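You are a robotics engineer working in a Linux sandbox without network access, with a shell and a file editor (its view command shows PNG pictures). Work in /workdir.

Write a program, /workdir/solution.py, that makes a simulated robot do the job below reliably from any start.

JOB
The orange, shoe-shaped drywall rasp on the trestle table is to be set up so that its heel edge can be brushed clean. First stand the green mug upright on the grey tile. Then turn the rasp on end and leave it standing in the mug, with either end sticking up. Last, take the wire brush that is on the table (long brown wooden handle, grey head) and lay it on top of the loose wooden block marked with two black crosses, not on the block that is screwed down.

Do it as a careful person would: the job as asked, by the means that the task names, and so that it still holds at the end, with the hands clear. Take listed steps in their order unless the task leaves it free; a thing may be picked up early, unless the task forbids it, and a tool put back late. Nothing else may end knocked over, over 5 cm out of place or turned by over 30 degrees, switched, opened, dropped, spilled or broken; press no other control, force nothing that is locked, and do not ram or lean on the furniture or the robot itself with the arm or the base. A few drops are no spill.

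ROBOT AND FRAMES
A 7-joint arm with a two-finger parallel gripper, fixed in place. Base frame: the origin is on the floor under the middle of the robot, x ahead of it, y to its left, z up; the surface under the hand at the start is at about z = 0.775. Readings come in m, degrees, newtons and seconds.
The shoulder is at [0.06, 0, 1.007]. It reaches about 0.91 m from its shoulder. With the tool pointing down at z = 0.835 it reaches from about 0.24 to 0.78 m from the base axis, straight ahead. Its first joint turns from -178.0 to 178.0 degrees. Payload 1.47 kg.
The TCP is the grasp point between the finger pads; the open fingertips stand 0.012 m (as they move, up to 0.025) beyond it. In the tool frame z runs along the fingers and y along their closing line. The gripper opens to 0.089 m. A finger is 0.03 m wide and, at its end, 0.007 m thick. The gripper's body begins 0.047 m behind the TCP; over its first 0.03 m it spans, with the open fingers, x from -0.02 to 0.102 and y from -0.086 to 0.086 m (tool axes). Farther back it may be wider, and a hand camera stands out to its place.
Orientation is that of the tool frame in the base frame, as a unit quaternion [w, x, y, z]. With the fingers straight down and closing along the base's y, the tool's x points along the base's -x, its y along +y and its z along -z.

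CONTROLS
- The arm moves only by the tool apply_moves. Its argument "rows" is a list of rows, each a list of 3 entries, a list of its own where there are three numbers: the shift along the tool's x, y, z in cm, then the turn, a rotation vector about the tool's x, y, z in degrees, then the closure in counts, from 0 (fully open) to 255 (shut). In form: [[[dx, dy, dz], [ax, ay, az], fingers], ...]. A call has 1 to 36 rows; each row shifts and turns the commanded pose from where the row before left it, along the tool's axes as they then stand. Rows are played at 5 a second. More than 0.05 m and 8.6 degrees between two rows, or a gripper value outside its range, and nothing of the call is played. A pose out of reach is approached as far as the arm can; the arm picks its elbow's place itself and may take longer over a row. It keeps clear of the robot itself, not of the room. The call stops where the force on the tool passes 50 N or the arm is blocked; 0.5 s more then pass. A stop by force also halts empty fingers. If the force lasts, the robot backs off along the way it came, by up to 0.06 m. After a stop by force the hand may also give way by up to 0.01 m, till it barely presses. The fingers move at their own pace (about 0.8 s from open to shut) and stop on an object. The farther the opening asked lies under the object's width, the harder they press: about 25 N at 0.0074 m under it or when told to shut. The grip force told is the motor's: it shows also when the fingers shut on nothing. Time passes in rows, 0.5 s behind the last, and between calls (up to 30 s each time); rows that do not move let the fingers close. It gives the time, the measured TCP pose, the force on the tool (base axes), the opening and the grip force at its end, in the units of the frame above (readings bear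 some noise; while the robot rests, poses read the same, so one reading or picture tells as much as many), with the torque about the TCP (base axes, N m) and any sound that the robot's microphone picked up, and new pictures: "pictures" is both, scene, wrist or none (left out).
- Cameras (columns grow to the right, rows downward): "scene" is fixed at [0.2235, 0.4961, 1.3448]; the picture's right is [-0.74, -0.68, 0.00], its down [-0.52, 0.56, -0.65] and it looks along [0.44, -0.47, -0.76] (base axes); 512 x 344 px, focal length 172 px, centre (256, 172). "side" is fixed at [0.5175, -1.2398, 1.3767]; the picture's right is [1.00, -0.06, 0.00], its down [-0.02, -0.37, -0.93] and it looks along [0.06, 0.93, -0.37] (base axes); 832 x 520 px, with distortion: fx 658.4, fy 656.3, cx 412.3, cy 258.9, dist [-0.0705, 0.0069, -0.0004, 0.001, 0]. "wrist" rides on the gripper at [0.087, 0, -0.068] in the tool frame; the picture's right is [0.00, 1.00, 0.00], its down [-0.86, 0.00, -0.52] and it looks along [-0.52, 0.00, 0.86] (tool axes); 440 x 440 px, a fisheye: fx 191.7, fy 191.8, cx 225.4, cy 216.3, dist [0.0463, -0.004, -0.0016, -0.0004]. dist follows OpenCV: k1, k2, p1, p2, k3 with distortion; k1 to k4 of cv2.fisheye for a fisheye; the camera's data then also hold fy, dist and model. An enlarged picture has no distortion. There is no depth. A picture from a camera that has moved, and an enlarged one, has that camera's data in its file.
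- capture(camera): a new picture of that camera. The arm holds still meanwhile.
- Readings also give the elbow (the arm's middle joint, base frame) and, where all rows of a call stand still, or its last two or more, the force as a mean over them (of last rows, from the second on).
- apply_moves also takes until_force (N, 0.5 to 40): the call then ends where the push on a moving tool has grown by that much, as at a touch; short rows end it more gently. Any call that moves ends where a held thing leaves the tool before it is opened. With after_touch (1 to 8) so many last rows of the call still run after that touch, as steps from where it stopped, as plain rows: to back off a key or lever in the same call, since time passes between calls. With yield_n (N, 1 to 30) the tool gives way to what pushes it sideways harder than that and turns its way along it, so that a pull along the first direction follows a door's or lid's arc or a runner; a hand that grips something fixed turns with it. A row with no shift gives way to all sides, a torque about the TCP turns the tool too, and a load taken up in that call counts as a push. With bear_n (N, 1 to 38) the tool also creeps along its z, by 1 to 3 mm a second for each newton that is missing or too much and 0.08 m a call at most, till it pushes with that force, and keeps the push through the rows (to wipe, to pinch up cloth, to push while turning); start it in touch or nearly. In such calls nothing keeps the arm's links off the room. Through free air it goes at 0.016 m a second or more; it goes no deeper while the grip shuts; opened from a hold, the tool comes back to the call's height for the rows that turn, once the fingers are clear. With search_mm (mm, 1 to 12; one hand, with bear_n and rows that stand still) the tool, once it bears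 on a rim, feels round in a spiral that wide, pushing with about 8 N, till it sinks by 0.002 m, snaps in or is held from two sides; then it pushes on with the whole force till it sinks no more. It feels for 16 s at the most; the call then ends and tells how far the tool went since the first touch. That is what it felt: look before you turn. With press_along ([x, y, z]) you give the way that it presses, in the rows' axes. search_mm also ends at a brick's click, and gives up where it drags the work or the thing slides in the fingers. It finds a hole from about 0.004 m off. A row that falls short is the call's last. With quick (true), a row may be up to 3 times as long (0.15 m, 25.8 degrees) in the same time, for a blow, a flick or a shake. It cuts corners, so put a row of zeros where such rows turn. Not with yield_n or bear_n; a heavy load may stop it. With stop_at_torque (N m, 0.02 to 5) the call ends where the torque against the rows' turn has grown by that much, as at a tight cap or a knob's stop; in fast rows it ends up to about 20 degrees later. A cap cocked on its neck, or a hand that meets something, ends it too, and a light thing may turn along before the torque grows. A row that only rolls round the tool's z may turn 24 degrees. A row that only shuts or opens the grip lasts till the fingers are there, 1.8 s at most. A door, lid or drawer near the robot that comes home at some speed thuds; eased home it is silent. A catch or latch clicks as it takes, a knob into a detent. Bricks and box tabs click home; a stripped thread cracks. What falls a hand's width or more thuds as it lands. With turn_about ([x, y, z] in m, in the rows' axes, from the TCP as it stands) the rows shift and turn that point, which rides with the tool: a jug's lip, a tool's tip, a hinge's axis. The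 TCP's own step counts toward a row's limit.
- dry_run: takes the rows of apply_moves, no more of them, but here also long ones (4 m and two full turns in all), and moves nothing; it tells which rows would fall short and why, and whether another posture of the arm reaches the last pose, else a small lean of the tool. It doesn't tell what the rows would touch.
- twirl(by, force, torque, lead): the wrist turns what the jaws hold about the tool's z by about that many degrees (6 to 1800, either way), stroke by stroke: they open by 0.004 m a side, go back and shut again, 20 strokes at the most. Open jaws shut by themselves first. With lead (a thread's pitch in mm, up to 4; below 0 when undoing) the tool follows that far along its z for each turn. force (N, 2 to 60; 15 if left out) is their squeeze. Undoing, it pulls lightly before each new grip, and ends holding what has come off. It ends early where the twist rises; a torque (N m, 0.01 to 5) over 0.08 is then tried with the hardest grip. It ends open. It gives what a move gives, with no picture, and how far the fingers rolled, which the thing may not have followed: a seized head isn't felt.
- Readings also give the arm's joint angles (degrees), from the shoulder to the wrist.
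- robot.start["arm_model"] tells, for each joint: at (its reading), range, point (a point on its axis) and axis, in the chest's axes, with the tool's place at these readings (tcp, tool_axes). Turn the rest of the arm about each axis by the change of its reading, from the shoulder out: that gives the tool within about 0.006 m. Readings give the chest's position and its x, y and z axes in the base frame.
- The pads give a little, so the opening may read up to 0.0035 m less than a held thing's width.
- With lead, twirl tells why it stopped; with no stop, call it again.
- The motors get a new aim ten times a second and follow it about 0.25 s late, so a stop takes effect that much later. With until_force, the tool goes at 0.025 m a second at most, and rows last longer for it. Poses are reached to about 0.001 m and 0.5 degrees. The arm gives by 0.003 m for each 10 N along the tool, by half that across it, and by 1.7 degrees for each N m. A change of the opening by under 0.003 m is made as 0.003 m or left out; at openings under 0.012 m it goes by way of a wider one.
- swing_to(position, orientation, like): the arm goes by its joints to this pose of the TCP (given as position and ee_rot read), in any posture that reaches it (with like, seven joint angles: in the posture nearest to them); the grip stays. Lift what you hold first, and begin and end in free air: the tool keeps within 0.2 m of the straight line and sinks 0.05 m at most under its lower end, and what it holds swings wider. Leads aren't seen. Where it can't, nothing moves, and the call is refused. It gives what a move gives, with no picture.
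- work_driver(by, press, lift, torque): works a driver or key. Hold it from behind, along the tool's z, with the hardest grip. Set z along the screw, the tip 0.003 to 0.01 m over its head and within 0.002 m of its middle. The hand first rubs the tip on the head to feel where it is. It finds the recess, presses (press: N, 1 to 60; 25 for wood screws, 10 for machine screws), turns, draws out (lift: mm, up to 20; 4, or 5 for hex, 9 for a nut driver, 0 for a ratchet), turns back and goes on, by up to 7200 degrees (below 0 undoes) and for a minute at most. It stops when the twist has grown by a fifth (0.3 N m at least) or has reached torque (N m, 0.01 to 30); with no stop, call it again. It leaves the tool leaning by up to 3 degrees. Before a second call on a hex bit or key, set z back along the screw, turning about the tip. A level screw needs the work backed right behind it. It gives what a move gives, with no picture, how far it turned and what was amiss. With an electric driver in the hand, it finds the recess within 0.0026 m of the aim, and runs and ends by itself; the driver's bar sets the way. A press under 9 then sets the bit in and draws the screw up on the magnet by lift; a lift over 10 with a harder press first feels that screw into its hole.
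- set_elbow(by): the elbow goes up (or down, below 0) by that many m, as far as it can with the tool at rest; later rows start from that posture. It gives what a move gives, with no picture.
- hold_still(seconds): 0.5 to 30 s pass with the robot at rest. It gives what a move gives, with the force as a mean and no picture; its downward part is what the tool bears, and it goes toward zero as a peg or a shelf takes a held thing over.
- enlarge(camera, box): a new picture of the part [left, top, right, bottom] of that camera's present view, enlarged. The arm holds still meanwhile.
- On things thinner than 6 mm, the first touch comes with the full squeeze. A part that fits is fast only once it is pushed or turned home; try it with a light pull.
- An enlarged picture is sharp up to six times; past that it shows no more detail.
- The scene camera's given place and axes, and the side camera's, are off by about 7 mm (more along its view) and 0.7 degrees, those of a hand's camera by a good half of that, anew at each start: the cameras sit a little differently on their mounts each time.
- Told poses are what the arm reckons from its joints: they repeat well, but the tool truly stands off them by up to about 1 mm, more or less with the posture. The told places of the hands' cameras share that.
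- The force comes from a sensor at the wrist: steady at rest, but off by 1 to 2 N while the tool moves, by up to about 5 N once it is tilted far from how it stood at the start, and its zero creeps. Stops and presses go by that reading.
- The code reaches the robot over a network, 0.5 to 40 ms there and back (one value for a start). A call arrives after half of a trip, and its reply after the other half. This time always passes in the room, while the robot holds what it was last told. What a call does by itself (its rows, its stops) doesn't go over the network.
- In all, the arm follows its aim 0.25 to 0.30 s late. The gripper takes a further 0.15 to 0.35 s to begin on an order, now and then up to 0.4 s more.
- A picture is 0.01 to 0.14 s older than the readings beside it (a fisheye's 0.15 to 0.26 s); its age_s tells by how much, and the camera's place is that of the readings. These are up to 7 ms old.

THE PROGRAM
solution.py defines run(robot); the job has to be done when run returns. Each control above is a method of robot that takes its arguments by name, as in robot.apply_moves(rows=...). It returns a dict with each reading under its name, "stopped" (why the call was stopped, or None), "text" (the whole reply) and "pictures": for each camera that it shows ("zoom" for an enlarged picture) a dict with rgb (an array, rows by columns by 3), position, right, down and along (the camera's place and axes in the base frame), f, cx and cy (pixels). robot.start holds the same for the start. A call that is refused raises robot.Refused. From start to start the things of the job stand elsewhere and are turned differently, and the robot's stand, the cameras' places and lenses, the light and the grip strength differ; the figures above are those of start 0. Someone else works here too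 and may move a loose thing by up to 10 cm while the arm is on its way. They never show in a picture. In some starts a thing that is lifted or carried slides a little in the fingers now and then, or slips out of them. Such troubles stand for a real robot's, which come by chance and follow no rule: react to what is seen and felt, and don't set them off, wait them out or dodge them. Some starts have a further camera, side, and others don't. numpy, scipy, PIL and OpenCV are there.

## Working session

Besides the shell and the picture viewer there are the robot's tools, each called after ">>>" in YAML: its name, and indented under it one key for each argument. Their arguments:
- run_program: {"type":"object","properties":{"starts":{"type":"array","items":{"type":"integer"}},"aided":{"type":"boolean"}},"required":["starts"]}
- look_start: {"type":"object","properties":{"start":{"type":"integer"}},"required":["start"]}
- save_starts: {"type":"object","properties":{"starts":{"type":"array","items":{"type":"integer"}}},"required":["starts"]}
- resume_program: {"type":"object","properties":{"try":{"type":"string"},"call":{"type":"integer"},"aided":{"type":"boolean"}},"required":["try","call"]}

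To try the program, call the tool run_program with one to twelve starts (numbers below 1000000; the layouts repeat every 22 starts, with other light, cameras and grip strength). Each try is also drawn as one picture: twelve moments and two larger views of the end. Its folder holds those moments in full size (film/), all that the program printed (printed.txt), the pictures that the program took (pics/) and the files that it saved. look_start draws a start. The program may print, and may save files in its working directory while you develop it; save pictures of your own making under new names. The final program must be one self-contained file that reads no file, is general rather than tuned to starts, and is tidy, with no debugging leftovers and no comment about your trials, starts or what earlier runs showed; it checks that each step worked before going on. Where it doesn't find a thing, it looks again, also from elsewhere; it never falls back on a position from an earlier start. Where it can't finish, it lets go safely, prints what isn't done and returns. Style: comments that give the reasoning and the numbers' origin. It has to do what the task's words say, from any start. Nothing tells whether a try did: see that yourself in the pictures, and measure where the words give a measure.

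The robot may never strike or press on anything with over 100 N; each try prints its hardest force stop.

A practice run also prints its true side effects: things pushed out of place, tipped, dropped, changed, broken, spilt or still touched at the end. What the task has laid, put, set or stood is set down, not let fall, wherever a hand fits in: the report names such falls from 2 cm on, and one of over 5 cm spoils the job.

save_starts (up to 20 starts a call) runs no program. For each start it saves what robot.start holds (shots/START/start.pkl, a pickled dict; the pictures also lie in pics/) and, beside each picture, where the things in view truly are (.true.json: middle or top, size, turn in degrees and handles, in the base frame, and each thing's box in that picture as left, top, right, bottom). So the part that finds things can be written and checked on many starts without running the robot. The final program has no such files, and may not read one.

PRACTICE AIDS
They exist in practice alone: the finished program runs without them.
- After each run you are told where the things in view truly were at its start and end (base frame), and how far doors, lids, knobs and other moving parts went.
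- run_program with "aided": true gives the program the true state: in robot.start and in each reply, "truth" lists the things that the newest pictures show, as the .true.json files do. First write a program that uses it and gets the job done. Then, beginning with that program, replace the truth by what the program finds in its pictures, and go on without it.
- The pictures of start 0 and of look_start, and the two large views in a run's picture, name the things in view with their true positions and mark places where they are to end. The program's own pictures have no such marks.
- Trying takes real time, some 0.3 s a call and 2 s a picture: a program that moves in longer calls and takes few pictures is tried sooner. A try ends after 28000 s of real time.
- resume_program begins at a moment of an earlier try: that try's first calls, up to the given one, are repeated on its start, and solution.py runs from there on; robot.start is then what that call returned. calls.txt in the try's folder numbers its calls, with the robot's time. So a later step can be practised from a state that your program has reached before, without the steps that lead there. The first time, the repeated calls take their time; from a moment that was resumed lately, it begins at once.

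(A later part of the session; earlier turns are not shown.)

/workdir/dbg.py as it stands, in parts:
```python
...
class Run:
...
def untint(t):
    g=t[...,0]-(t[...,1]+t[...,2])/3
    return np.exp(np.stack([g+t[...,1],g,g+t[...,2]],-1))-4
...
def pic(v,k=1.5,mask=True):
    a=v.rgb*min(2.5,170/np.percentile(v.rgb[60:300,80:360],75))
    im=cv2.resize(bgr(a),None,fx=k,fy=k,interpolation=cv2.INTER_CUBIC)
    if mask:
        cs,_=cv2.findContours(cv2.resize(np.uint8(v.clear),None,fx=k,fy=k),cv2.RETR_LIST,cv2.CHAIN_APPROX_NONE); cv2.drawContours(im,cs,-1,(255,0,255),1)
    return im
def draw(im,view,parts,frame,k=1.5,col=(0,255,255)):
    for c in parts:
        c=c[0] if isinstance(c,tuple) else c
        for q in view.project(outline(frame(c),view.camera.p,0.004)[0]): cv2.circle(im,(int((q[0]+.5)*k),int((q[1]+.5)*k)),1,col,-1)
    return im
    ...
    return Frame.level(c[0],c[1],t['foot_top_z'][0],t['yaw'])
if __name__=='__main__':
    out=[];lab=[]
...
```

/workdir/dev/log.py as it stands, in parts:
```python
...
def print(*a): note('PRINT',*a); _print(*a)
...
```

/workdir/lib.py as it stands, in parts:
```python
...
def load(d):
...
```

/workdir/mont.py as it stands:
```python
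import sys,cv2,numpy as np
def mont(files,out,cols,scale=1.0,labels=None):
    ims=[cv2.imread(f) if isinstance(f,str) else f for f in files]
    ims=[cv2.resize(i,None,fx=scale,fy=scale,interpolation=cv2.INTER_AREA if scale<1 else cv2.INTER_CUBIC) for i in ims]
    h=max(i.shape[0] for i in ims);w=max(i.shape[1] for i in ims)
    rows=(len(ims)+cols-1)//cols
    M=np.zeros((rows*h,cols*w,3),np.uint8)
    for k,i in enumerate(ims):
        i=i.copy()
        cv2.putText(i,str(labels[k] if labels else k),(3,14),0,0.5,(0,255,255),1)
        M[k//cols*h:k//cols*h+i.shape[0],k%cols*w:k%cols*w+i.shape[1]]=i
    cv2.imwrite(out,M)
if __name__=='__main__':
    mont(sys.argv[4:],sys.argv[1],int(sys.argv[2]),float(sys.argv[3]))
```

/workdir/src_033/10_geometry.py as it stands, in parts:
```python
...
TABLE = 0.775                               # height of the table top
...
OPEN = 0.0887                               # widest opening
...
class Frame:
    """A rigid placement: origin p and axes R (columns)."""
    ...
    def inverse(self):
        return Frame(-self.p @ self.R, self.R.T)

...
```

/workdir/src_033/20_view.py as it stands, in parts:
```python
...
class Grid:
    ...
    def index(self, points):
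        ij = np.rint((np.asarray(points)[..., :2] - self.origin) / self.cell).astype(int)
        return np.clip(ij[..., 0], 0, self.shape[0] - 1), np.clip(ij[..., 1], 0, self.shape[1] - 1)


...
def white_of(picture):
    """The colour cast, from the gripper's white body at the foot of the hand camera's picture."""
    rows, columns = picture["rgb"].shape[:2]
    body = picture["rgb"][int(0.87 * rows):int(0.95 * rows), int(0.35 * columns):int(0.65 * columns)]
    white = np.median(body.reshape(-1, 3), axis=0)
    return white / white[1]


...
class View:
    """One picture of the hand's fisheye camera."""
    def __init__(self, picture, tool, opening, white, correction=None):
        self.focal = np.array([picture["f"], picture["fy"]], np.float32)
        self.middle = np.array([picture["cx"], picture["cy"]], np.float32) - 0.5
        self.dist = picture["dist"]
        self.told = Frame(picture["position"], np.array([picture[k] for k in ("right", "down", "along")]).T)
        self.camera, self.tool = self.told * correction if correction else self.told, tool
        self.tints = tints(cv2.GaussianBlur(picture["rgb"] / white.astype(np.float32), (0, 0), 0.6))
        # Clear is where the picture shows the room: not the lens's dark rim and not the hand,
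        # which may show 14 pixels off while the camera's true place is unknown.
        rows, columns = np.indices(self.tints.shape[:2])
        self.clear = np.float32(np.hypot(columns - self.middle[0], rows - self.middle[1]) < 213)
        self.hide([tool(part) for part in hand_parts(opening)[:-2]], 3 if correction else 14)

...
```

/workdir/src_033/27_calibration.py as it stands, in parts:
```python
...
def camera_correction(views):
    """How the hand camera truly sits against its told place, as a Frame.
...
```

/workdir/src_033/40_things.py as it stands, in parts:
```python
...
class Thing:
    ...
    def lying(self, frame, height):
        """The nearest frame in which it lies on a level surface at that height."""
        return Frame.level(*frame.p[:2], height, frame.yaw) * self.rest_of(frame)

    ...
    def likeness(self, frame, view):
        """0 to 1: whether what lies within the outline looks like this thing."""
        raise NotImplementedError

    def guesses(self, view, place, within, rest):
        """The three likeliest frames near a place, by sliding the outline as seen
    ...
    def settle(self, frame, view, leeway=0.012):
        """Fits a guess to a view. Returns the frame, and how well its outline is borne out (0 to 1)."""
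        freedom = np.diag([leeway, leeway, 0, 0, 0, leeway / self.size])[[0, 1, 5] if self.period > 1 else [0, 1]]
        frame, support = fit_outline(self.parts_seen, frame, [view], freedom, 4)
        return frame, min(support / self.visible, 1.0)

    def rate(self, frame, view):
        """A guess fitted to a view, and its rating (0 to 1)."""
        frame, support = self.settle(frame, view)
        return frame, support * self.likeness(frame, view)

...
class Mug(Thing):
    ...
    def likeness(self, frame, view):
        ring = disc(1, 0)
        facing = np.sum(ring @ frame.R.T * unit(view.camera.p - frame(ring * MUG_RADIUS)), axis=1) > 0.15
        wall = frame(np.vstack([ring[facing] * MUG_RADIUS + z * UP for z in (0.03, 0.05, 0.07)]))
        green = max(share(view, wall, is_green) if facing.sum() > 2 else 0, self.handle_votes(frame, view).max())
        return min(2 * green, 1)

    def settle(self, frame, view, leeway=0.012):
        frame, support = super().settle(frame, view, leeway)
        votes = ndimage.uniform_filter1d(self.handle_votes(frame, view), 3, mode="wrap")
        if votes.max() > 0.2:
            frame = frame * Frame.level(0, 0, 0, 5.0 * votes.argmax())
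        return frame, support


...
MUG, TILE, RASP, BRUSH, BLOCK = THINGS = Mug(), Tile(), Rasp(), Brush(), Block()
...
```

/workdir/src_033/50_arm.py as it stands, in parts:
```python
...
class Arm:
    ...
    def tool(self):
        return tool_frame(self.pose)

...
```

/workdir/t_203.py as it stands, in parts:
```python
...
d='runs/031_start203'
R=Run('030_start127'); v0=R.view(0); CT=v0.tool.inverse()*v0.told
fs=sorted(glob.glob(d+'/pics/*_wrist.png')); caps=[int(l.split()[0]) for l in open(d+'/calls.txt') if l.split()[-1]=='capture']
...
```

>>> run_program:
  starts: [212,213,214,215,216,217,218,219,220,221,222,223]

```text
start 212: the program ran to its end; ended at 321 s after 189 calls; force stops 0; side effects: none; picture: runs/033_start212/film.png
truly, at the start (base frame, m): mug middle [0.334, -0.263, 0.822], turned 119.0 degrees; floor tile middle [0.652, -0.059, 0.779], turned -145.0 degrees; drywall rasp middle [0.898, -0.035, 0.798], turned -40.0 degrees; wire brush middle [0.145, -0.36, 0.788], turned 29.0 degrees; marked block middle [0.615, -0.629, 0.794], turned -35.0 degrees; screw gun middle [0.588, -0.389, 0.809], turned 30.0 degrees; screw gun direction switch middle [0.584, -0.374, 0.812], slid to 0.0 (shut 0.0, open 0.008); carpenter pencil middle [0.417, -0.417, 0.779], turned 45.0 degrees; screw gun chuck middle [0.644, -0.295, 0.807], turned to -0.0 degrees (shut 0.0, open 360.0); screw gun trigger middle [0.607, -0.389, 0.809], slid to -0.0 (shut 0.0, open 0.008)
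truly, at the end (base frame, m): mug middle [0.638, -0.053, 0.831], turned 155.0 degrees; floor tile middle [0.652, -0.059, 0.779], turned -145.0 degrees; drywall rasp middle [0.652, -0.069, 0.857], turned 80.0 degrees; wire brush middle [0.628, -0.637, 0.826], turned 135.0 degrees; marked block middle [0.615, -0.629, 0.794], turned -35.0 degrees; wire nut middle [0.626, -0.23, 0.788], turned -45.0 degrees; first cleat screw middle [0.799, -0.12, 0.819], slid to 0.0 (shut 0.0, open 0.01); wire nut middle [0.675, -0.244, 0.788], turned -45.0 degrees; screw gun chuck middle [0.644, -0.295, 0.807], turned to -0.0 degrees (shut 0.0, open 360.0); screw gun direction switch middle [0.584, -0.374, 0.812], slid to 0.0 (shut 0.0, open 0.008); screw gun middle [0.588, -0.389, 0.809], turned 30.0 degrees; screw gun trigger middle [0.607, -0.389, 0.809], slid to -0.0 (shut 0.0, open 0.008); single wall box middle [0.806, -0.311, 0.81], turned -35.0 degrees; screwdriver middle [0.972, -0.003, 0.787], turned -43.0 degrees; seam tape roll middle [0.955, -0.148, 0.799], turned -45.0 degrees
truly, parts that move: screw gun direction switch slides from 0 (shut) to 8 (open) mm: 0 at the start, 0 to 0 on the way, 0 at the end; screw gun chuck turns from 0 (shut) to 360 (open) degrees: -0 at the start, -0 to -0 on the way, -0 at the end; screw gun trigger slides from 0 (shut) to 8 (open) mm: -0 at the start, -0 to -0 on the way, -0 at the end; pack six release button turns from 0 (shut) to 12 (open) degrees: -0 at the start, -0 to -0 on the way, -0 at the end; table charger switch turns from 0 (shut) to 52 (open) degrees: -0 at the start, -0 to -0 on the way, -0 at the end; third cleat screw slides from 0 (shut) to 16 (open) mm: -0 at the start, -0 to -0 on the way, -0 at the end; pack five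 release button turns from 0 (shut) to 12 (open) degrees: -0 at the start, -0 to -0 on the way, -0 at the end; second cleat screw slides from 0 (shut) to 10 (open) mm: 0 at the start, 0 to 0 on the way, 0 at the end
Trying again: the mug is no longer where it was.

start 213: the program ran to its end; ended at 342 s after 200 calls; force stops 0; side effects: none; picture: runs/033_start213/film.png
truly, at the start (base frame, m): mug middle [0.333, -0.342, 0.822], turned 145.0 degrees; floor tile middle [0.531, -0.094, 0.779], turned -116.0 degrees; drywall rasp middle [0.848, 0.033, 0.798], turned 131.0 degrees; wire brush middle [0.156, -0.484, 0.788], turned -148.0 degrees; marked block middle [0.615, -0.629, 0.794], turned -35.0 degrees; battery pack middle [0.357, -0.598, 0.861], turned -135.0 degrees; carpenter pencil middle [0.417, -0.417, 0.779], turned 45.0 degrees; pack six release button middle [0.317, -0.638, 0.86], turned to -0.0 degrees (shut 0.0, open 12.0); screw gun middle [0.588, -0.389, 0.809], turned 30.0 degrees; screw gun direction switch middle [0.584, -0.375, 0.812], slid to 0.0 (shut 0.0, open 0.008)
truly, at the end (base frame, m): mug middle [0.514, -0.093, 0.831], turned 173.0 degrees; floor tile middle [0.531, -0.094, 0.779], turned -116.0 degrees; drywall rasp middle [0.528, -0.106, 0.855], turned -112.0 degrees; wire brush middle [0.63, -0.638, 0.826], turned 144.0 degrees; marked block middle [0.615, -0.629, 0.794], turned -35.0 degrees; wire nut middle [0.626, -0.23, 0.788], turned -45.0 degrees; screw gun chuck middle [0.643, -0.295, 0.807], turned to -0.0 degrees (shut 0.0, open 360.0); wire nut middle [0.675, -0.244, 0.788], turned -45.0 degrees; third cleat screw middle [0.728, -0.191, 0.808], slid to -0.0 (shut 0.0, open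 0.016); second cleat screw middle [0.764, -0.156, 0.819], slid to 0.0 (shut 0.0, open 0.01); screw gun middle [0.588, -0.389, 0.809], turned 30.0 degrees; screw gun direction switch middle [0.584, -0.375, 0.812], slid to 0.0 (shut 0.0, open 0.008); first cleat screw middle [0.799, -0.12, 0.819], slid to 0.0 (shut 0.0, open 0.01); screw gun trigger middle [0.607, -0.389, 0.809], slid to -0.0 (shut 0.0, open 0.008); carpenter pencil middle [0.417, -0.417, 0.779], turned 45.0 degrees
truly, parts that move: pack six release button turns from 0 (shut) to 12 (open) degrees: -0 at the start, -0 to -0 on the way, -0 at the end; screw gun direction switch slides from 0 (shut) to 8 (open) mm: 0 at the start, 0 to 0 on the way, 0 at the end; table charger switch turns from 0 (shut) to 52 (open) degrees: -0 at the start, -0 to -0 on the way, -0 at the end; screw gun trigger slides from 0 (shut) to 8 (open) mm: -0 at the start, -0 to -0 on the way, -0 at the end; screw gun chuck turns from 0 (shut) to 360 (open) degrees: -0 at the start, -0 to -0 on the way, -0 at the end; third cleat screw slides from 0 (shut) to 16 (open) mm: -0 at the start, -0 to -0 on the way, -0 at the end; pack five release button turns from 0 (shut) to 12 (open) degrees: -0 at the start, -0 to -0 on the way, -0 at the end; first cleat screw slides from 0 (shut) to 10 (open) mm: 0 at the start, 0 to 0 on the way, 0 at the end
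Trying again: the mug is no longer where it was.

start 214: the program ran to its end; ended at 344 s after 197 calls; force stops 0; side effects: none; picture: runs/033_start214/film.png
truly, at the start (base frame, m): mug middle [0.365, -0.247, 0.822], turned -98.0 degrees; floor tile middle [0.519, -0.116, 0.779], turned -146.0 degrees; drywall rasp middle [0.844, -0.019, 0.798], turned 115.0 degrees; wire brush middle [0.1, -0.484, 0.788], turned -165.0 degrees; marked block middle [0.615, -0.629, 0.794], turned -35.0 degrees
truly, at the end (base frame, m): mug middle [0.531, -0.129, 0.831], turned -48.0 degrees; floor tile middle [0.519, -0.116, 0.779], turned -146.0 degrees; drywall rasp middle [0.515, -0.127, 0.855], turned -107.0 degrees; wire brush middle [0.618, -0.628, 0.826], turned 146.0 degrees; marked block middle [0.615, -0.629, 0.794], turned -35.0 degrees; wire nut middle [0.626, -0.23, 0.788], turned -45.0 degrees; screw gun chuck middle [0.644, -0.295, 0.807], turned to -0.0 degrees (shut 0.0, open 360.0); wire nut middle [0.675, -0.244, 0.788], turned -45.0 degrees; third cleat screw middle [0.728, -0.191, 0.808], slid to -0.0 (shut 0.0, open 0.016); screw gun middle [0.588, -0.389, 0.809], turned 30.0 degrees; screw gun direction switch middle [0.584, -0.374, 0.812], slid to 0.0 (shut 0.0, open 0.008); second cleat screw middle [0.764, -0.155, 0.819], slid to 0.0 (shut 0.0, open 0.01); screw gun trigger middle [0.607, -0.389, 0.809], slid to -0.0 (shut 0.0, open 0.008); first cleat screw middle [0.799, -0.12, 0.819], slid to 0.0 (shut 0.0, open 0.01); carpenter pencil middle [0.417, -0.417, 0.779], turned 45.0 degrees
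truly, parts that move: pack six release button turns from 0 (shut) to 12 (open) degrees: -0 at the start, -0 to -0 on the way, -0 at the end; table charger switch turns from 0 (shut) to 52 (open) degrees: -0 at the start, -0 to -0 on the way, -0 at the end; screw gun direction switch slides from 0 (shut) to 8 (open) mm: 0 at the start, 0 to 0 on the way, 0 at the end; screw gun trigger slides from 0 (shut) to 8 (open) mm: -0 at the start, -0 to -0 on the way, -0 at the end; screw gun chuck turns from 0 (shut) to 360 (open) degrees: -0 at the start, -0 to -0 on the way, -0 at the end; third cleat screw slides from 0 (shut) to 16 (open) mm: -0 at the start, -0 to -0 on the way, -0 at the end; first cleat screw slides from 0 (shut) to 10 (open) mm: 0 at the start, 0 to 0 on the way, 0 at the end; second cleat screw slides from 0 (shut) to 10 (open) mm: 0 at the start, 0 to 0 on the way, 0 at the end
Trying again: a finger touched something beside the brush.

start 215: the program ran to its end; ended at 318 s after 189 calls; force stops 0; side effects: none; picture: runs/033_start215/film.png
truly, at the start (base frame, m): mug middle [0.467, 0.233, 0.822], turned 147.0 degrees; floor tile middle [0.431, 0.534, 0.779], turned 94.0 degrees; drywall rasp middle [0.602, 0.599, 0.798], turned 4.0 degrees; wire brush middle [0.539, -0.337, 0.788], turned -106.0 degrees; marked block middle [0.88, -0.01, 0.794], turned 10.0 degrees; battery pack middle [0.675, -0.17, 0.861], turned -90.0 degrees; carpenter pencil middle [0.59, 0.0, 0.779], turned 90.0 degrees
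truly, at the end (base frame, m): mug middle [0.402, 0.523, 0.831], turned -160.0 degrees; floor tile middle [0.431, 0.534, 0.779], turned 93.0 degrees; drywall rasp middle [0.424, 0.523, 0.857], turned 131.0 degrees; wire brush middle [0.895, -0.006, 0.826], turned -160.0 degrees; marked block middle [0.88, -0.01, 0.794], turned 10.0 degrees; first cleat screw middle [0.65, 0.48, 0.819], slid to 0.0 (shut 0.0, open 0.01); second cleat screw middle [0.65, 0.43, 0.819], slid to 0.0 (shut 0.0, open 0.01); wire nut middle [0.605, 0.28, 0.788], turned 0.0 degrees; wire nut middle [0.65, 0.305, 0.788], turned 0.0 degrees; screwdriver middle [0.69, 0.685, 0.787], turned 2.0 degrees; screw gun chuck middle [0.664, 0.246, 0.807], turned to -0.0 degrees (shut 0.0, open 360.0)
truly, parts that move: pack six release button turns from 0 (shut) to 12 (open) degrees: -0 at the start, -0 to -0 on the way, -0 at the end; table charger switch turns from 0 (shut) to 52 (open) degrees: -0 at the start, -0 to -0 on the way, -0 at the end; screw gun direction switch slides from 0 (shut) to 8 (open) mm: 0 at the start, 0 to 0 on the way, 0 at the end; screw gun trigger slides from 0 (shut) to 8 (open) mm: -0 at the start, -0 to -0 on the way, -0 at the end; screw gun chuck turns from 0 (shut) to 360 (open) degrees: -0 at the start, -0 to -0 on the way, -0 at the end; third cleat screw slides from 0 (shut) to 16 (open) mm: -0 at the start, -0 to -0 on the way, -0 at the end; first cleat screw slides from 0 (shut) to 10 (open) mm: 0 at the start, 0 to 0 on the way, 0 at the end; second cleat screw slides from 0 (shut) to 10 (open) mm: 0 at the start, 0 to 0 on the way, 0 at the end
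Trying again: the mug is no longer where it was.

start 216: the program ran to its end; ended at 326 s after 198 calls; force stops 0; side effects: none; picture: runs/033_start216/film.png
truly, at the start (base frame, m): mug middle [0.3, -0.3, 0.822], turned 145.0 degrees; floor tile middle [0.673, 0.095, 0.779], turned 108.0 degrees; drywall rasp middle [0.898, -0.035, 0.798], turned -40.0 degrees; wire brush middle [0.106, -0.593, 0.788], turned -94.0 degrees; marked block middle [0.603, -0.677, 0.794], turned -57.0 degrees; carpenter pencil middle [0.417, -0.417, 0.779], turned 45.0 degrees; battery pack middle [0.357, -0.597, 0.861], turned -135.0 degrees
truly, at the end (base frame, m): mug middle [0.655, 0.092, 0.831], turned 180.0 degrees; floor tile middle [0.673, 0.095, 0.779], turned 108.0 degrees; drywall rasp middle [0.673, 0.084, 0.857], turned 86.0 degrees; wire brush middle [0.598, -0.669, 0.826], turned -57.0 degrees; marked block middle [0.603, -0.677, 0.794], turned -57.0 degrees; first cleat screw middle [0.799, -0.12, 0.819], slid to 0.0 (shut 0.0, open 0.01); second cleat screw middle [0.764, -0.155, 0.819], slid to 0.0 (shut 0.0, open 0.01); wire nut middle [0.626, -0.23, 0.788], turned -45.0 degrees; wire nut middle [0.675, -0.244, 0.788], turned -45.0 degrees; screwdriver middle [0.972, -0.003, 0.787], turned -43.0 degrees; screw gun chuck middle [0.644, -0.295, 0.807], turned to -0.0 degrees (shut 0.0, open 360.0)
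truly, parts that move: pack six release button turns from 0 (shut) to 12 (open) degrees: -0 at the start, -0 to -0 on the way, -0 at the end; table charger switch turns from 0 (shut) to 52 (open) degrees: -0 at the start, -0 to -0 on the way, -0 at the end; screw gun direction switch slides from 0 (shut) to 8 (open) mm: 0 at the start, 0 to 0 on the way, 0 at the end; screw gun trigger slides from 0 (shut) to 8 (open) mm: -0 at the start, -0 to -0 on the way, -0 at the end; screw gun chuck turns from 0 (shut) to 360 (open) degrees: -0 at the start, -0 to -0 on the way, -0 at the end; third cleat screw slides from 0 (shut) to 16 (open) mm: -0 at the start, -0 to -0 on the way, -0 at the end; pack five release button turns from 0 (shut) to 12 (open) degrees: -0 at the start, -0 to -0 on the way, -0 at the end; first cleat screw slides from 0 (shut) to 10 (open) mm: 0 at the start, 0 to 0 on the way, 0 at the end
Trying again: the mug is not between the fingers.
Trying again: the mug is not between the fingers.

start 217: the program ran to its end; ended at 293 s after 176 calls; force stops 0; side effects: none; picture: runs/033_start217/film.png
truly, at the start (base frame, m): mug middle [0.363, -0.179, 0.822], turned 131.0 degrees; floor tile middle [0.496, -0.067, 0.779], turned 160.0 degrees; drywall rasp middle [0.866, -0.039, 0.798], turned 127.0 degrees; wire brush middle [0.328, -0.286, 0.788], turned -47.0 degrees; marked block middle [0.615, -0.629, 0.794], turned -35.0 degrees; battery pack middle [0.357, -0.597, 0.861], turned -135.0 degrees; pack six release button middle [0.317, -0.638, 0.86], turned to -0.0 degrees (shut 0.0, open 12.0); table charger switch middle [0.288, -0.641, 0.837], turned to -0.0 degrees (shut 0.0, open 52.0)
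truly, at the end (base frame, m): mug middle [0.479, -0.061, 0.831], turned 156.0 degrees; floor tile middle [0.496, -0.067, 0.779], turned 160.0 degrees; drywall rasp middle [0.49, -0.078, 0.855], turned -118.0 degrees; wire brush middle [0.619, -0.629, 0.826], turned -44.0 degrees; marked block middle [0.615, -0.629, 0.794], turned -35.0 degrees; wire nut middle [0.626, -0.23, 0.788], turned -45.0 degrees; screw gun chuck middle [0.644, -0.295, 0.807], turned to -0.0 degrees (shut 0.0, open 360.0); wire nut middle [0.675, -0.244, 0.788], turned -45.0 degrees; third cleat screw middle [0.728, -0.191, 0.808], slid to -0.0 (shut 0.0, open 0.016); second cleat screw middle [0.764, -0.155, 0.819], slid to 0.0 (shut 0.0, open 0.01); screw gun middle [0.588, -0.389, 0.809], turned 30.0 degrees; screw gun direction switch middle [0.584, -0.374, 0.812], slid to 0.0 (shut 0.0, open 0.008); first cleat screw middle [0.799, -0.12, 0.819], slid to 0.0 (shut 0.0, open 0.01); screw gun trigger middle [0.607, -0.389, 0.809], slid to -0.0 (shut 0.0, open 0.008); carpenter pencil middle [0.417, -0.417, 0.779], turned 45.0 degrees
truly, parts that move: pack six release button turns from 0 (shut) to 12 (open) degrees: -0 at the start, -0 to -0 on the way, -0 at the end; table charger switch turns from 0 (shut) to 52 (open) degrees: -0 at the start, -0 to -0 on the way, -0 at the end; screw gun direction switch slides from 0 (shut) to 8 (open) mm: 0 at the start, 0 to 0 on the way, 0 at the end; screw gun trigger slides from 0 (shut) to 8 (open) mm: -0 at the start, -0 to -0 on the way, -0 at the end; screw gun chuck turns from 0 (shut) to 360 (open) degrees: -0 at the start, -0 to -0 on the way, -0 at the end; third cleat screw slides from 0 (shut) to 16 (open) mm: -0 at the start, -0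 to -0 on the way, -0 at the end; pack five release button turns from 0 (shut) to 12 (open) degrees: -0 at the start, -0 to -0 on the way, -0 at the end; second cleat screw slides from 0 (shut) to 10 (open) mm: 0 at the start, 0 to 0 on the way, 0 at the end

start 218: the program ran to its end; ended at 270 s after 166 calls; force stops 0; side effects: none; picture: runs/033_start218/film.png
truly, at the start (base frame, m): mug middle [0.387, 0.162, 0.822], turned -107.0 degrees; floor tile middle [0.451, 0.365, 0.779], turned -126.0 degrees; drywall rasp middle [0.583, 0.577, 0.798], turned -133.0 degrees; wire brush middle [0.451, -0.214, 0.788], turned -179.0 degrees; marked block middle [0.912, -0.039, 0.794], turned -177.0 degrees
truly, at the end (base frame, m): mug middle [0.446, 0.349, 0.831], turned -107.0 degrees; floor tile middle [0.451, 0.365, 0.779], turned -126.0 degrees; drywall rasp middle [0.443, 0.371, 0.861], turned 141.0 degrees; wire brush middle [0.901, -0.039, 0.826], turned -177.0 degrees; marked block middle [0.912, -0.039, 0.794], turned -177.0 degrees; wire nut middle [0.605, 0.28, 0.788], turned 0.0 degrees; second cleat screw middle [0.65, 0.43, 0.819], slid to 0.0 (shut 0.0, open 0.01); wire nut middle [0.65, 0.305, 0.788], turned 0.0 degrees; screw gun chuck middle [0.664, 0.246, 0.807], turned to -0.0 degrees (shut 0.0, open 360.0); first cleat screw middle [0.65, 0.48, 0.819], slid to 0.0 (shut 0.0, open 0.01); screw gun direction switch middle [0.678, 0.148, 0.812], slid to 0.0 (shut 0.0, open 0.008); screw gun middle [0.691, 0.141, 0.809], turned 75.0 degrees; screw gun trigger middle [0.704, 0.154, 0.809], slid to -0.0 (shut 0.0, open 0.008)
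truly, parts that move: screw gun chuck turns from 0 (shut) to 360 (open) degrees: -0 at the start, -0 to -0 on the way, -0 at the end; screw gun direction switch slides from 0 (shut) to 8 (open) mm: 0 at the start, 0 to 0 on the way, 0 at the end; screw gun trigger slides from 0 (shut) to 8 (open) mm: -0 at the start, -0 to -0 on the way, -0 at the end; table charger switch turns from 0 (shut) to 52 (open) degrees: -0 at the start, -0 to -0 on the way, -0 at the end; pack six release button turns from 0 (shut) to 12 (open) degrees: -0 at the start, -0 to -0 on the way, -0 at the end; pack five release button turns from 0 (shut) to 12 (open) degrees: -0 at the start, -0 to -0 on the way, -0 at the end; second cleat screw slides from 0 (shut) to 10 (open) mm: 0 at the start, 0 to 0 on the way, 0 at the end; first cleat screw slides from 0 (shut) to 10 (open) mm: 0 at the start, 0 to 0 on the way, 0 at the end

start 219: the program ran to its end; ended at 314 s after 183 calls; force stops 0; side effects: none; picture: runs/033_start219/film.png
truly, at the start (base frame, m): mug middle [0.262, -0.334, 0.822], turned 114.0 degrees; floor tile middle [0.549, -0.008, 0.779], turned 132.0 degrees; drywall rasp middle [0.866, -0.005, 0.798], turned 121.0 degrees; wire brush middle [0.064, -0.535, 0.788], turned -142.0 degrees; marked block middle [0.589, -0.674, 0.794], turned 131.0 degrees
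truly, at the end (base frame, m): mug middle [0.532, -0.007, 0.831], turned 169.0 degrees; floor tile middle [0.549, -0.008, 0.779], turned 132.0 degrees; drywall rasp middle [0.549, -0.022, 0.855], turned -94.0 degrees; wire brush middle [0.593, -0.674, 0.826], turned 132.0 degrees; marked block middle [0.589, -0.674, 0.794], turned 131.0 degrees; wire nut middle [0.626, -0.23, 0.788], turned -45.0 degrees; third cleat screw middle [0.728, -0.191, 0.808], slid to -0.0 (shut 0.0, open 0.016); second cleat screw middle [0.764, -0.155, 0.819], slid to 0.0 (shut 0.0, open 0.01); wire nut middle [0.675, -0.244, 0.788], turned -45.0 degrees; first cleat screw middle [0.799, -0.12, 0.819], slid to 0.0 (shut 0.0, open 0.01); screw gun chuck middle [0.644, -0.295, 0.807], turned to -0.0 degrees (shut 0.0, open 360.0); screw gun direction switch middle [0.584, -0.374, 0.812], slid to 0.0 (shut 0.0, open 0.008); screw gun middle [0.588, -0.389, 0.809], turned 30.0 degrees
truly, parts that move: pack six release button turns from 0 (shut) to 12 (open) degrees: -0 at the start, -0 to -0 on the way, -0 at the end; table charger switch turns from 0 (shut) to 52 (open) degrees: -0 at the start, -0 to -0 on the way, -0 at the end; screw gun direction switch slides from 0 (shut) to 8 (open) mm: 0 at the start, 0 to 0 on the way, 0 at the end; screw gun trigger slides from 0 (shut) to 8 (open) mm: -0 at the start, -0 to -0 on the way, -0 at the end; screw gun chuck turns from 0 (shut) to 360 (open) degrees: -0 at the start, -0 to -0 on the way, -0 at the end; third cleat screw slides from 0 (shut) to 16 (open) mm: -0 at the start, -0 to -0 on the way, -0 at the end; pack five release button turns from 0 (shut) to 12 (open) degrees: -0 at the start, -0 to -0 on the way, -0 at the end; second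 cleat screw slides from 0 (shut) to 10 (open) mm: 0 at the start, 0 to 0 on the way, 0 at the end

start 220: the program ran to its end; ended at 295 s after 175 calls; force stops 0; side effects: none; picture: runs/033_start220/film.png
truly, at the start (base frame, m): mug middle [0.52, 0.108, 0.822], turned 80.0 degrees; floor tile middle [0.478, 0.62, 0.779], turned -180.0 degrees; drywall rasp middle [0.649, 0.602, 0.798], turned -159.0 degrees; wire brush middle [0.421, -0.311, 0.788], turned 95.0 degrees; marked block middle [0.9, -0.064, 0.794], turned 85.0 degrees
truly, at the end (base frame, m): mug middle [0.464, 0.639, 0.831], turned 95.0 degrees; floor tile middle [0.478, 0.62, 0.779], turned -180.0 degrees; drywall rasp middle [0.471, 0.611, 0.855], turned -64.0 degrees; wire brush middle [0.926, -0.066, 0.826], turned -175.0 degrees; marked block middle [0.9, -0.064, 0.794], turned 85.0 degrees; screwdriver middle [0.74, 0.685, 0.787], turned 2.0 degrees; wire nut middle [0.655, 0.28, 0.788], turned 0.0 degrees
truly, parts that move: screw gun chuck turns from 0 (shut) to 360 (open) degrees: -0 at the start, -0 to -0 on the way, -0 at the end; screw gun direction switch slides from 0 (shut) to 8 (open) mm: 0 at the start, 0 to 0 on the way, 0 at the end; pack six release button turns from 0 (shut) to 12 (open) degrees: -0 at the start, -0 to -0 on the way, -0 at the end; table charger switch turns from 0 (shut) to 52 (open) degrees: -0 at the start, -0 to -0 on the way, -0 at the end; screw gun trigger slides from 0 (shut) to 8 (open) mm: -0 at the start, -0 to -0 on the way, -0 at the end; pack five release button turns from 0 (shut) to 12 (open) degrees: -0 at the start, -0 to -0 on the way, -0 at the end; first cleat screw slides from 0 (shut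) to 10 (open) mm: 0 at the start, 0 to 0 on the way, 0 at the end; second cleat screw slides from 0 (shut) to 10 (open) mm: 0 at the start, 0 to 0 on the way, 0 at the end

start 221: the program ran to its end; ended at 330 s after 191 calls; force stops 0; side effects: none; picture: runs/033_start221/film.png
truly, at the start (base frame, m): mug middle [0.256, -0.304, 0.822], turned 17.0 degrees; floor tile middle [0.696, 0.058, 0.779], turned -114.0 degrees; drywall rasp middle [0.863, -0.046, 0.798], turned -38.0 degrees; wire brush middle [0.276, -0.43, 0.788], turned 51.0 degrees; marked block middle [0.615, -0.629, 0.794], turned -35.0 degrees; battery pack middle [0.357, -0.597, 0.861], turned -135.0 degrees; carpenter pencil middle [0.417, -0.417, 0.779], turned 45.0 degrees; screw gun middle [0.588, -0.389, 0.809], turned 30.0 degrees; table charger switch middle [0.288, -0.641, 0.837], turned to -0.0 degrees (shut 0.0, open 52.0); screw gun direction switch middle [0.584, -0.374, 0.812], slid to 0.0 (shut 0.0, open 0.008); chalk line reel middle [0.507, -0.515, 0.792], turned 15.0 degrees; table charger middle [0.333, -0.615, 0.803], turned -135.0 degrees; screw gun trigger middle [0.607, -0.389, 0.809], slid to -0.0 (shut 0.0, open 0.008); screw gun chuck middle [0.644, -0.295, 0.807], turned to -0.0 degrees (shut 0.0, open 360.0)
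truly, at the end (base frame, m): mug middle [0.699, 0.076, 0.831], turned 37.0 degrees; floor tile middle [0.696, 0.058, 0.779], turned -114.0 degrees; drywall rasp middle [0.686, 0.057, 0.857], turned 98.0 degrees; wire brush middle [0.618, -0.627, 0.826], turned 146.0 degrees; marked block middle [0.615, -0.629, 0.794], turned -35.0 degrees; first cleat screw middle [0.799, -0.12, 0.819], slid to 0.0 (shut 0.0, open 0.01); wire nut middle [0.626, -0.23, 0.788], turned -45.0 degrees; wire nut middle [0.675, -0.244, 0.788], turned -45.0 degrees; screwdriver middle [0.972, -0.003, 0.787], turned -43.0 degrees; screw gun chuck middle [0.644, -0.295, 0.807], turned to -0.0 degrees (shut 0.0, open 360.0)
truly, parts that move: table charger switch turns from 0 (shut) to 52 (open) degrees: -0 at the start, -0 to -0 on the way, -0 at the end; screw gun direction switch slides from 0 (shut) to 8 (open) mm: 0 at the start, 0 to 0 on the way, 0 at the end; screw gun trigger slides from 0 (shut) to 8 (open) mm: -0 at the start, -0 to -0 on the way, -0 at the end; screw gun chuck turns from 0 (shut) to 360 (open) degrees: -0 at the start, -0 to -0 on the way, -0 at the end; pack six release button turns from 0 (shut) to 12 (open) degrees: -0 at the start, -0 to -0 on the way, -0 at the end; third cleat screw slides from 0 (shut) to 16 (open) mm: -0 at the start, -0 to -0 on the way, -0 at the end; first cleat screw slides from 0 (shut) to 10 (open) mm: 0 at the start, 0 to 0 on the way, 0 at the end; pack five release button turns from 0 (shut) to 12 (open) degrees: -0 at the start, -0 to -0 on the way, -0 at the end
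Trying again: the mug is no longer where it was.

start 222: the program ran to its end; ended at 413 s after 255 calls; force stops 0; side effects: none; picture: runs/033_start222/film.png
truly, at the start (base frame, m): mug middle [0.385, -0.148, 0.822], turned 64.0 degrees; floor tile middle [0.672, 0.104, 0.779], turned 26.0 degrees; drywall rasp middle [0.792, -0.027, 0.798], turned 33.0 degrees; wire brush middle [0.204, -0.427, 0.788], turned -43.0 degrees; marked block middle [0.632, -0.656, 0.794], turned -46.0 degrees
truly, at the end (base frame, m): mug middle [0.65, 0.126, 0.831], turned 145.0 degrees; floor tile middle [0.672, 0.104, 0.779], turned 26.0 degrees; drywall rasp middle [0.662, 0.126, 0.86], turned -64.0 degrees; wire brush middle [0.628, -0.645, 0.826], turned -46.0 degrees; marked block middle [0.632, -0.656, 0.794], turned -46.0 degrees; first cleat screw middle [0.799, -0.12, 0.819], slid to 0.0 (shut 0.0, open 0.01); second cleat screw middle [0.764, -0.155, 0.819], slid to 0.0 (shut 0.0, open 0.01); wire nut middle [0.626, -0.23, 0.788], turned -45.0 degrees; screwdriver middle [0.972, -0.003, 0.787], turned -43.0 degrees; wire nut middle [0.675, -0.244, 0.788], turned -45.0 degrees
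truly, parts that move: screw gun chuck turns from 0 (shut) to 360 (open) degrees: -0 at the start, -0 to -0 on the way, -0 at the end; third cleat screw slides from 0 (shut) to 16 (open) mm: -0 at the start, -0 to -0 on the way, -0 at the end; screw gun direction switch slides from 0 (shut) to 8 (open) mm: 0 at the start, 0 to 0 on the way, 0 at the end; screw gun trigger slides from 0 (shut) to 8 (open) mm: -0 at the start, -0 to -0 on the way, -0 at the end; pack six release button turns from 0 (shut) to 12 (open) degrees: -0 at the start, -0 to -0 on the way, -0 at the end; table charger switch turns from 0 (shut) to 52 (open) degrees: -0 at the start, -0 to -0 on the way, -0 at the end; pack five release button turns from 0 (shut) to 12 (open) degrees: -0 at the start, -0 to -0 on the way, -0 at the end; first cleat screw slides from 0 (shut) to 10 (open) mm: 0 at the start, 0 to 0 on the way, 0 at the end
Trying again: the mug slipped out of the fingers.
Trying again: the rasp is no longer where it was.
Trying again: the rasp slipped out of the fingers.

start 223: the program ran to its end; ended at 372 s after 212 calls; force stops 0; side effects: none; picture: runs/033_start223/film.png
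truly, at the start (base frame, m): mug middle [0.374, -0.312, 0.822], turned 119.0 degrees; floor tile middle [0.677, 0.036, 0.779], turned -176.0 degrees; drywall rasp middle [0.898, -0.035, 0.798], turned -40.0 degrees; wire brush middle [0.164, -0.414, 0.788], turned -80.0 degrees; marked block middle [0.595, -0.667, 0.794], turned 122.0 degrees; battery pack middle [0.357, -0.597, 0.861], turned -135.0 degrees; carpenter pencil middle [0.417, -0.417, 0.779], turned 45.0 degrees; table charger switch middle [0.288, -0.641, 0.837], turned to -0.0 degrees (shut 0.0, open 52.0); table charger middle [0.333, -0.615, 0.803], turned -135.0 degrees
truly, at the end (base frame, m): mug middle [0.657, 0.036, 0.831], turned 179.0 degrees; floor tile middle [0.677, 0.036, 0.779], turned -176.0 degrees; drywall rasp middle [0.674, 0.028, 0.857], turned 85.0 degrees; wire brush middle [0.593, -0.669, 0.826], turned -41.0 degrees; marked block middle [0.595, -0.667, 0.794], turned 122.0 degrees; first cleat screw middle [0.799, -0.12, 0.819], slid to 0.0 (shut 0.0, open 0.01); wire nut middle [0.626, -0.23, 0.788], turned -45.0 degrees; wire nut middle [0.675, -0.244, 0.788], turned -45.0 degrees; screw gun chuck middle [0.644, -0.295, 0.807], turned to -0.0 degrees (shut 0.0, open 360.0); screwdriver middle [0.972, -0.003, 0.787], turned -43.0 degrees
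truly, parts that move: table charger switch turns from 0 (shut) to 52 (open) degrees: -0 at the start, -0 to -0 on the way, -0 at the end; pack six release button turns from 0 (shut) to 12 (open) degrees: -0 at the start, -0 to -0 on the way, -0 at the end; screw gun direction switch slides from 0 (shut) to 8 (open) mm: 0 at the start, 0 to 0 on the way, 0 at the end; screw gun trigger slides from 0 (shut) to 8 (open) mm: -0 at the start, -0 to -0 on the way, -0 at the end; screw gun chuck turns from 0 (shut) to 360 (open) degrees: -0 at the start, -0 to -0 on the way, -0 at the end; first cleat screw slides from 0 (shut) to 10 (open) mm: 0 at the start, 0 to 0 on the way, 0 at the end; pack five release button turns from 0 (shut) to 12 (open) degrees: -0 at the start, -0 to -0 on the way, -0 at the end; second cleat screw slides from 0 (shut) to 10 (open) mm: 0 at the start, 0 to 0 on the way, 0 at the end
Trying again: the mug is no longer where it was.
Trying again: the brush slipped out of the fingers.
```

```bash
cd /workdir && python3 - <<'E'
import glob,cv2,numpy as np
def g(f,l):
    im=cv2.imread(f); im=np.uint8(255*(im/255)**0.75)[20:320,70:370].copy(); cv2.putText(im,l,(5,22),0,0.7,(0,255,255),2); return cv2.resize(im,(250,250))
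ims=[]
for s in range(212,224):
    fs=sorted(glob.glob(f'runs/033_start{s}/pics/*_wrist.png'))
    ims+= [g(fs[-3],str(s)),g(fs[-1],str(s))]
cv2.imwrite('v/a.png',np.vstack([np.hstack(ims[i:i+6]) for i in range(0,24,6)]))
for s in (214,216):
    calls=[l.split() for l in open(f'runs/033_start{s}/calls.txt')]
    print(s,' '.join(c[0]+c[-1][0] for c in calls[60:]))
E
```

```text
214 61a 62c 63a 64c 65a 66c 67a 68c 69a 70c 71a 72c 73a 74c 75a 76c 77d 78a 79a 80c 81a 82c 83a 84a 85d 86a 87c 88a 89a 90a 91a 92a 93c 94a 95c 96a 97c 98a 99c 100a 101c 102a 103c 104d 105a 106a 107c 108a 109c 110a 111a 112d 113a 114c 115a 116a 117a 118a 119a 120a 121c 122a 123c 124a 125c 126a 127c 128a 129c 130a 131c 132a 133c 134a 135c 136a 137c 138a 139c 140a 141c 142a 143s 144a 145c 146a 147c 148a 149c 150a 151c 152a 153c 154d 155a 156a 157c 158a 159a 160a 161a 162a 163c 164a 165c 166a 167c 168a 169c 170a 171c 172a 173s 174a 175c 176d 177a 178a 179c 180a 181c 182a 183a 184d 185a 186c 187a 188a 189a 190a 191a 192a 193c 194a 195c 196a 197c
216 61c 62a 63c 64a 65c 66a 67c 68a 69c 70a 71c 72a 73c 74a 75c 76a 77c 78a 79c 80a 81c 82a 83c 84a 85c 86a 87c 88d 89a 90a 91c 92a 93c 94a 95a 96a 97c 98d 99a 100a 101c 102a 103c 104a 105a 106a 107c 108d 109a 110a 111c 112a 113c 114a 115a 116d 117a 118c 119a 120a 121a 122a 123a 124c 125a 126c 127d 128a 129a 130c 131a 132c 133a 134a 135d 136a 137c 138a 139a 140a 141a 142a 143a 144c 145a 146c 147a 148c 149a 150c 151a 152c 153a 154c 155a 156c 157a 158c 159a 160s 161a 162c 163a 164c 165a 166c 167a 168c 169a 170c 171a 172c 173a 174c 175a 176c 177d 178a 179a 180c 181a 182c 183a 184a 185d 186a 187c 188a 189a 190a 191a 192a 193a 194c 195a 196c 197a 198c
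```

View /workdir/v/a.png

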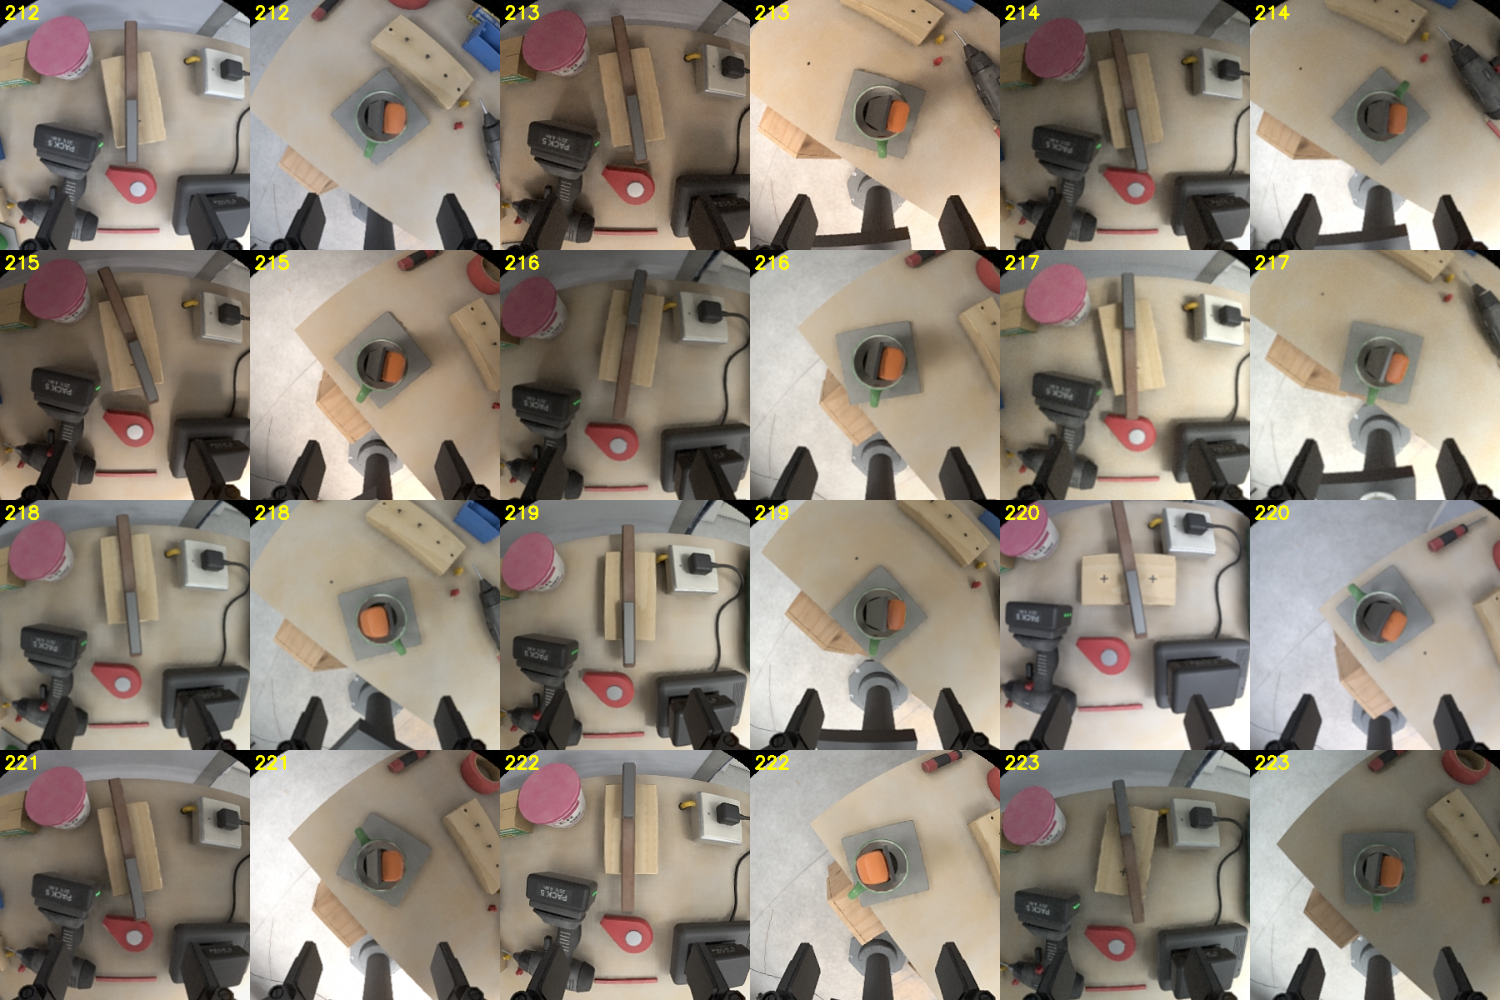

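```bash
cd /workdir && cat > t_216.py <<'E'
from dbg import *
import json
R=Run('030_start127'); v0=R.view(0); CT=v0.tool.inverse()*v0.told
class Plain:
    def __init__(s,d):
        s.fs=sorted(glob.glob(d+'/pics/*_wrist.png')); s.caps=[int(l.split()[0]) for l in open(d+'/calls.txt') if l.split()[-1]=='capture']
        s.W=white_of({'rgb':cv2.imread(s.fs[0])[...,::-1]}); s.C=None
        s.C=camera_correction([s.view(c) for c in s.caps[:15]])
    def view(s,c,op=OPEN):
        f=s.fs[1+s.caps.index(c)]; p=json.load(open(f[:-3]+'json')); p['rgb']=cv2.imread(f)[...,::-1].copy()
        told=Frame(p['position'],np.array([p[k] for k in('right','down','along')]).T)
        v=View(p,told*CT.inverse(),op,s.W,s.C); v.rgb=untint(v.tints); return v
if __name__=='__main__':
  P=Plain('runs/033_start216'); out=[];lab=[]
  for a,b in((91,93),(101,103),(111,113)):
    v=P.view(a); near=np.array([0.314,-0.31,TABLE])
    F,r=max([MUG.rate(MUG.lying(g,TABLE),v) for g in MUG.guesses(v,near,0.05,MUG.rests[0])],key=lambda x:x[1]); print(a,F.p,r)
    out.append(draw(pic(v,1.1),v,MUG.parts,F,1.1)); lab.append(str(a))
    v=P.view(b)
    for g in MUG.guesses(v,F.p,0.03,MUG.rests[0])+[F]:
        G,r=MUG.rate(MUG.lying(g,TABLE),v); print('   ',b,(G.p-F.p).round(4),round(r,2),round(MUG.settle(g,v)[1],2),MUG.likeness(G,v))
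    print('   outline',MUG.settle(F,v,0.004)[1], v.tool.p)
    out.append(draw(pic(v,1.1),v,MUG.parts,F,1.1)); lab.append(str(b))
  P=Plain('runs/033_start214')
  for c in(157,179,181): out.append(pic(P.view(c,0.046),1.1)); lab.append('214 %d'%c)
  mont(out,'v/a.png',3,0.95,lab)
E
python3 t_216.py; sed -n 155,162p runs/033_start214/calls.txt
```

```text
91 [ 0.31666667 -0.312       0.775     ] 0.261437908496732
    93 [0.0007 0.     0.    ] 0.0 0.57 0
    93 [0.0007 0.     0.    ] 0.0 0.57 0
   outline 0.5724887357540419 [ 0.31671993 -0.3118879   0.85084393]
101 [ 0.317      -0.31233333  0.775     ] 0.6337888690829867
    103 [-0.0009 -0.0003  0.    ] 0.0 0.49 0
    103 [-0.0008 -0.0003  0.    ] 0.52 0.52 1
   outline 0.5396908566937385 [ 0.31686278 -0.31285505  0.85031601]
111 [ 0.317      -0.31133333  0.775     ] 0.12200956937799042
    113 [-0.0001 -0.0002  0.    ] 0.0 0.69 0
    113 [-0.0001 -0.0002  0.    ] 0.0 0.69 0
   outline 0.7112299465240641 [ 0.31693452 -0.31165107  0.8507742 ]
155 256.6 s apply_moves
156 261.4 s apply_moves
157 261.4 s capture
158 264.8 s apply_moves
159 265.9 s apply_moves
160 267.8 s apply_moves
161 273.2 s apply_moves
162 275.2 s apply_moves
```

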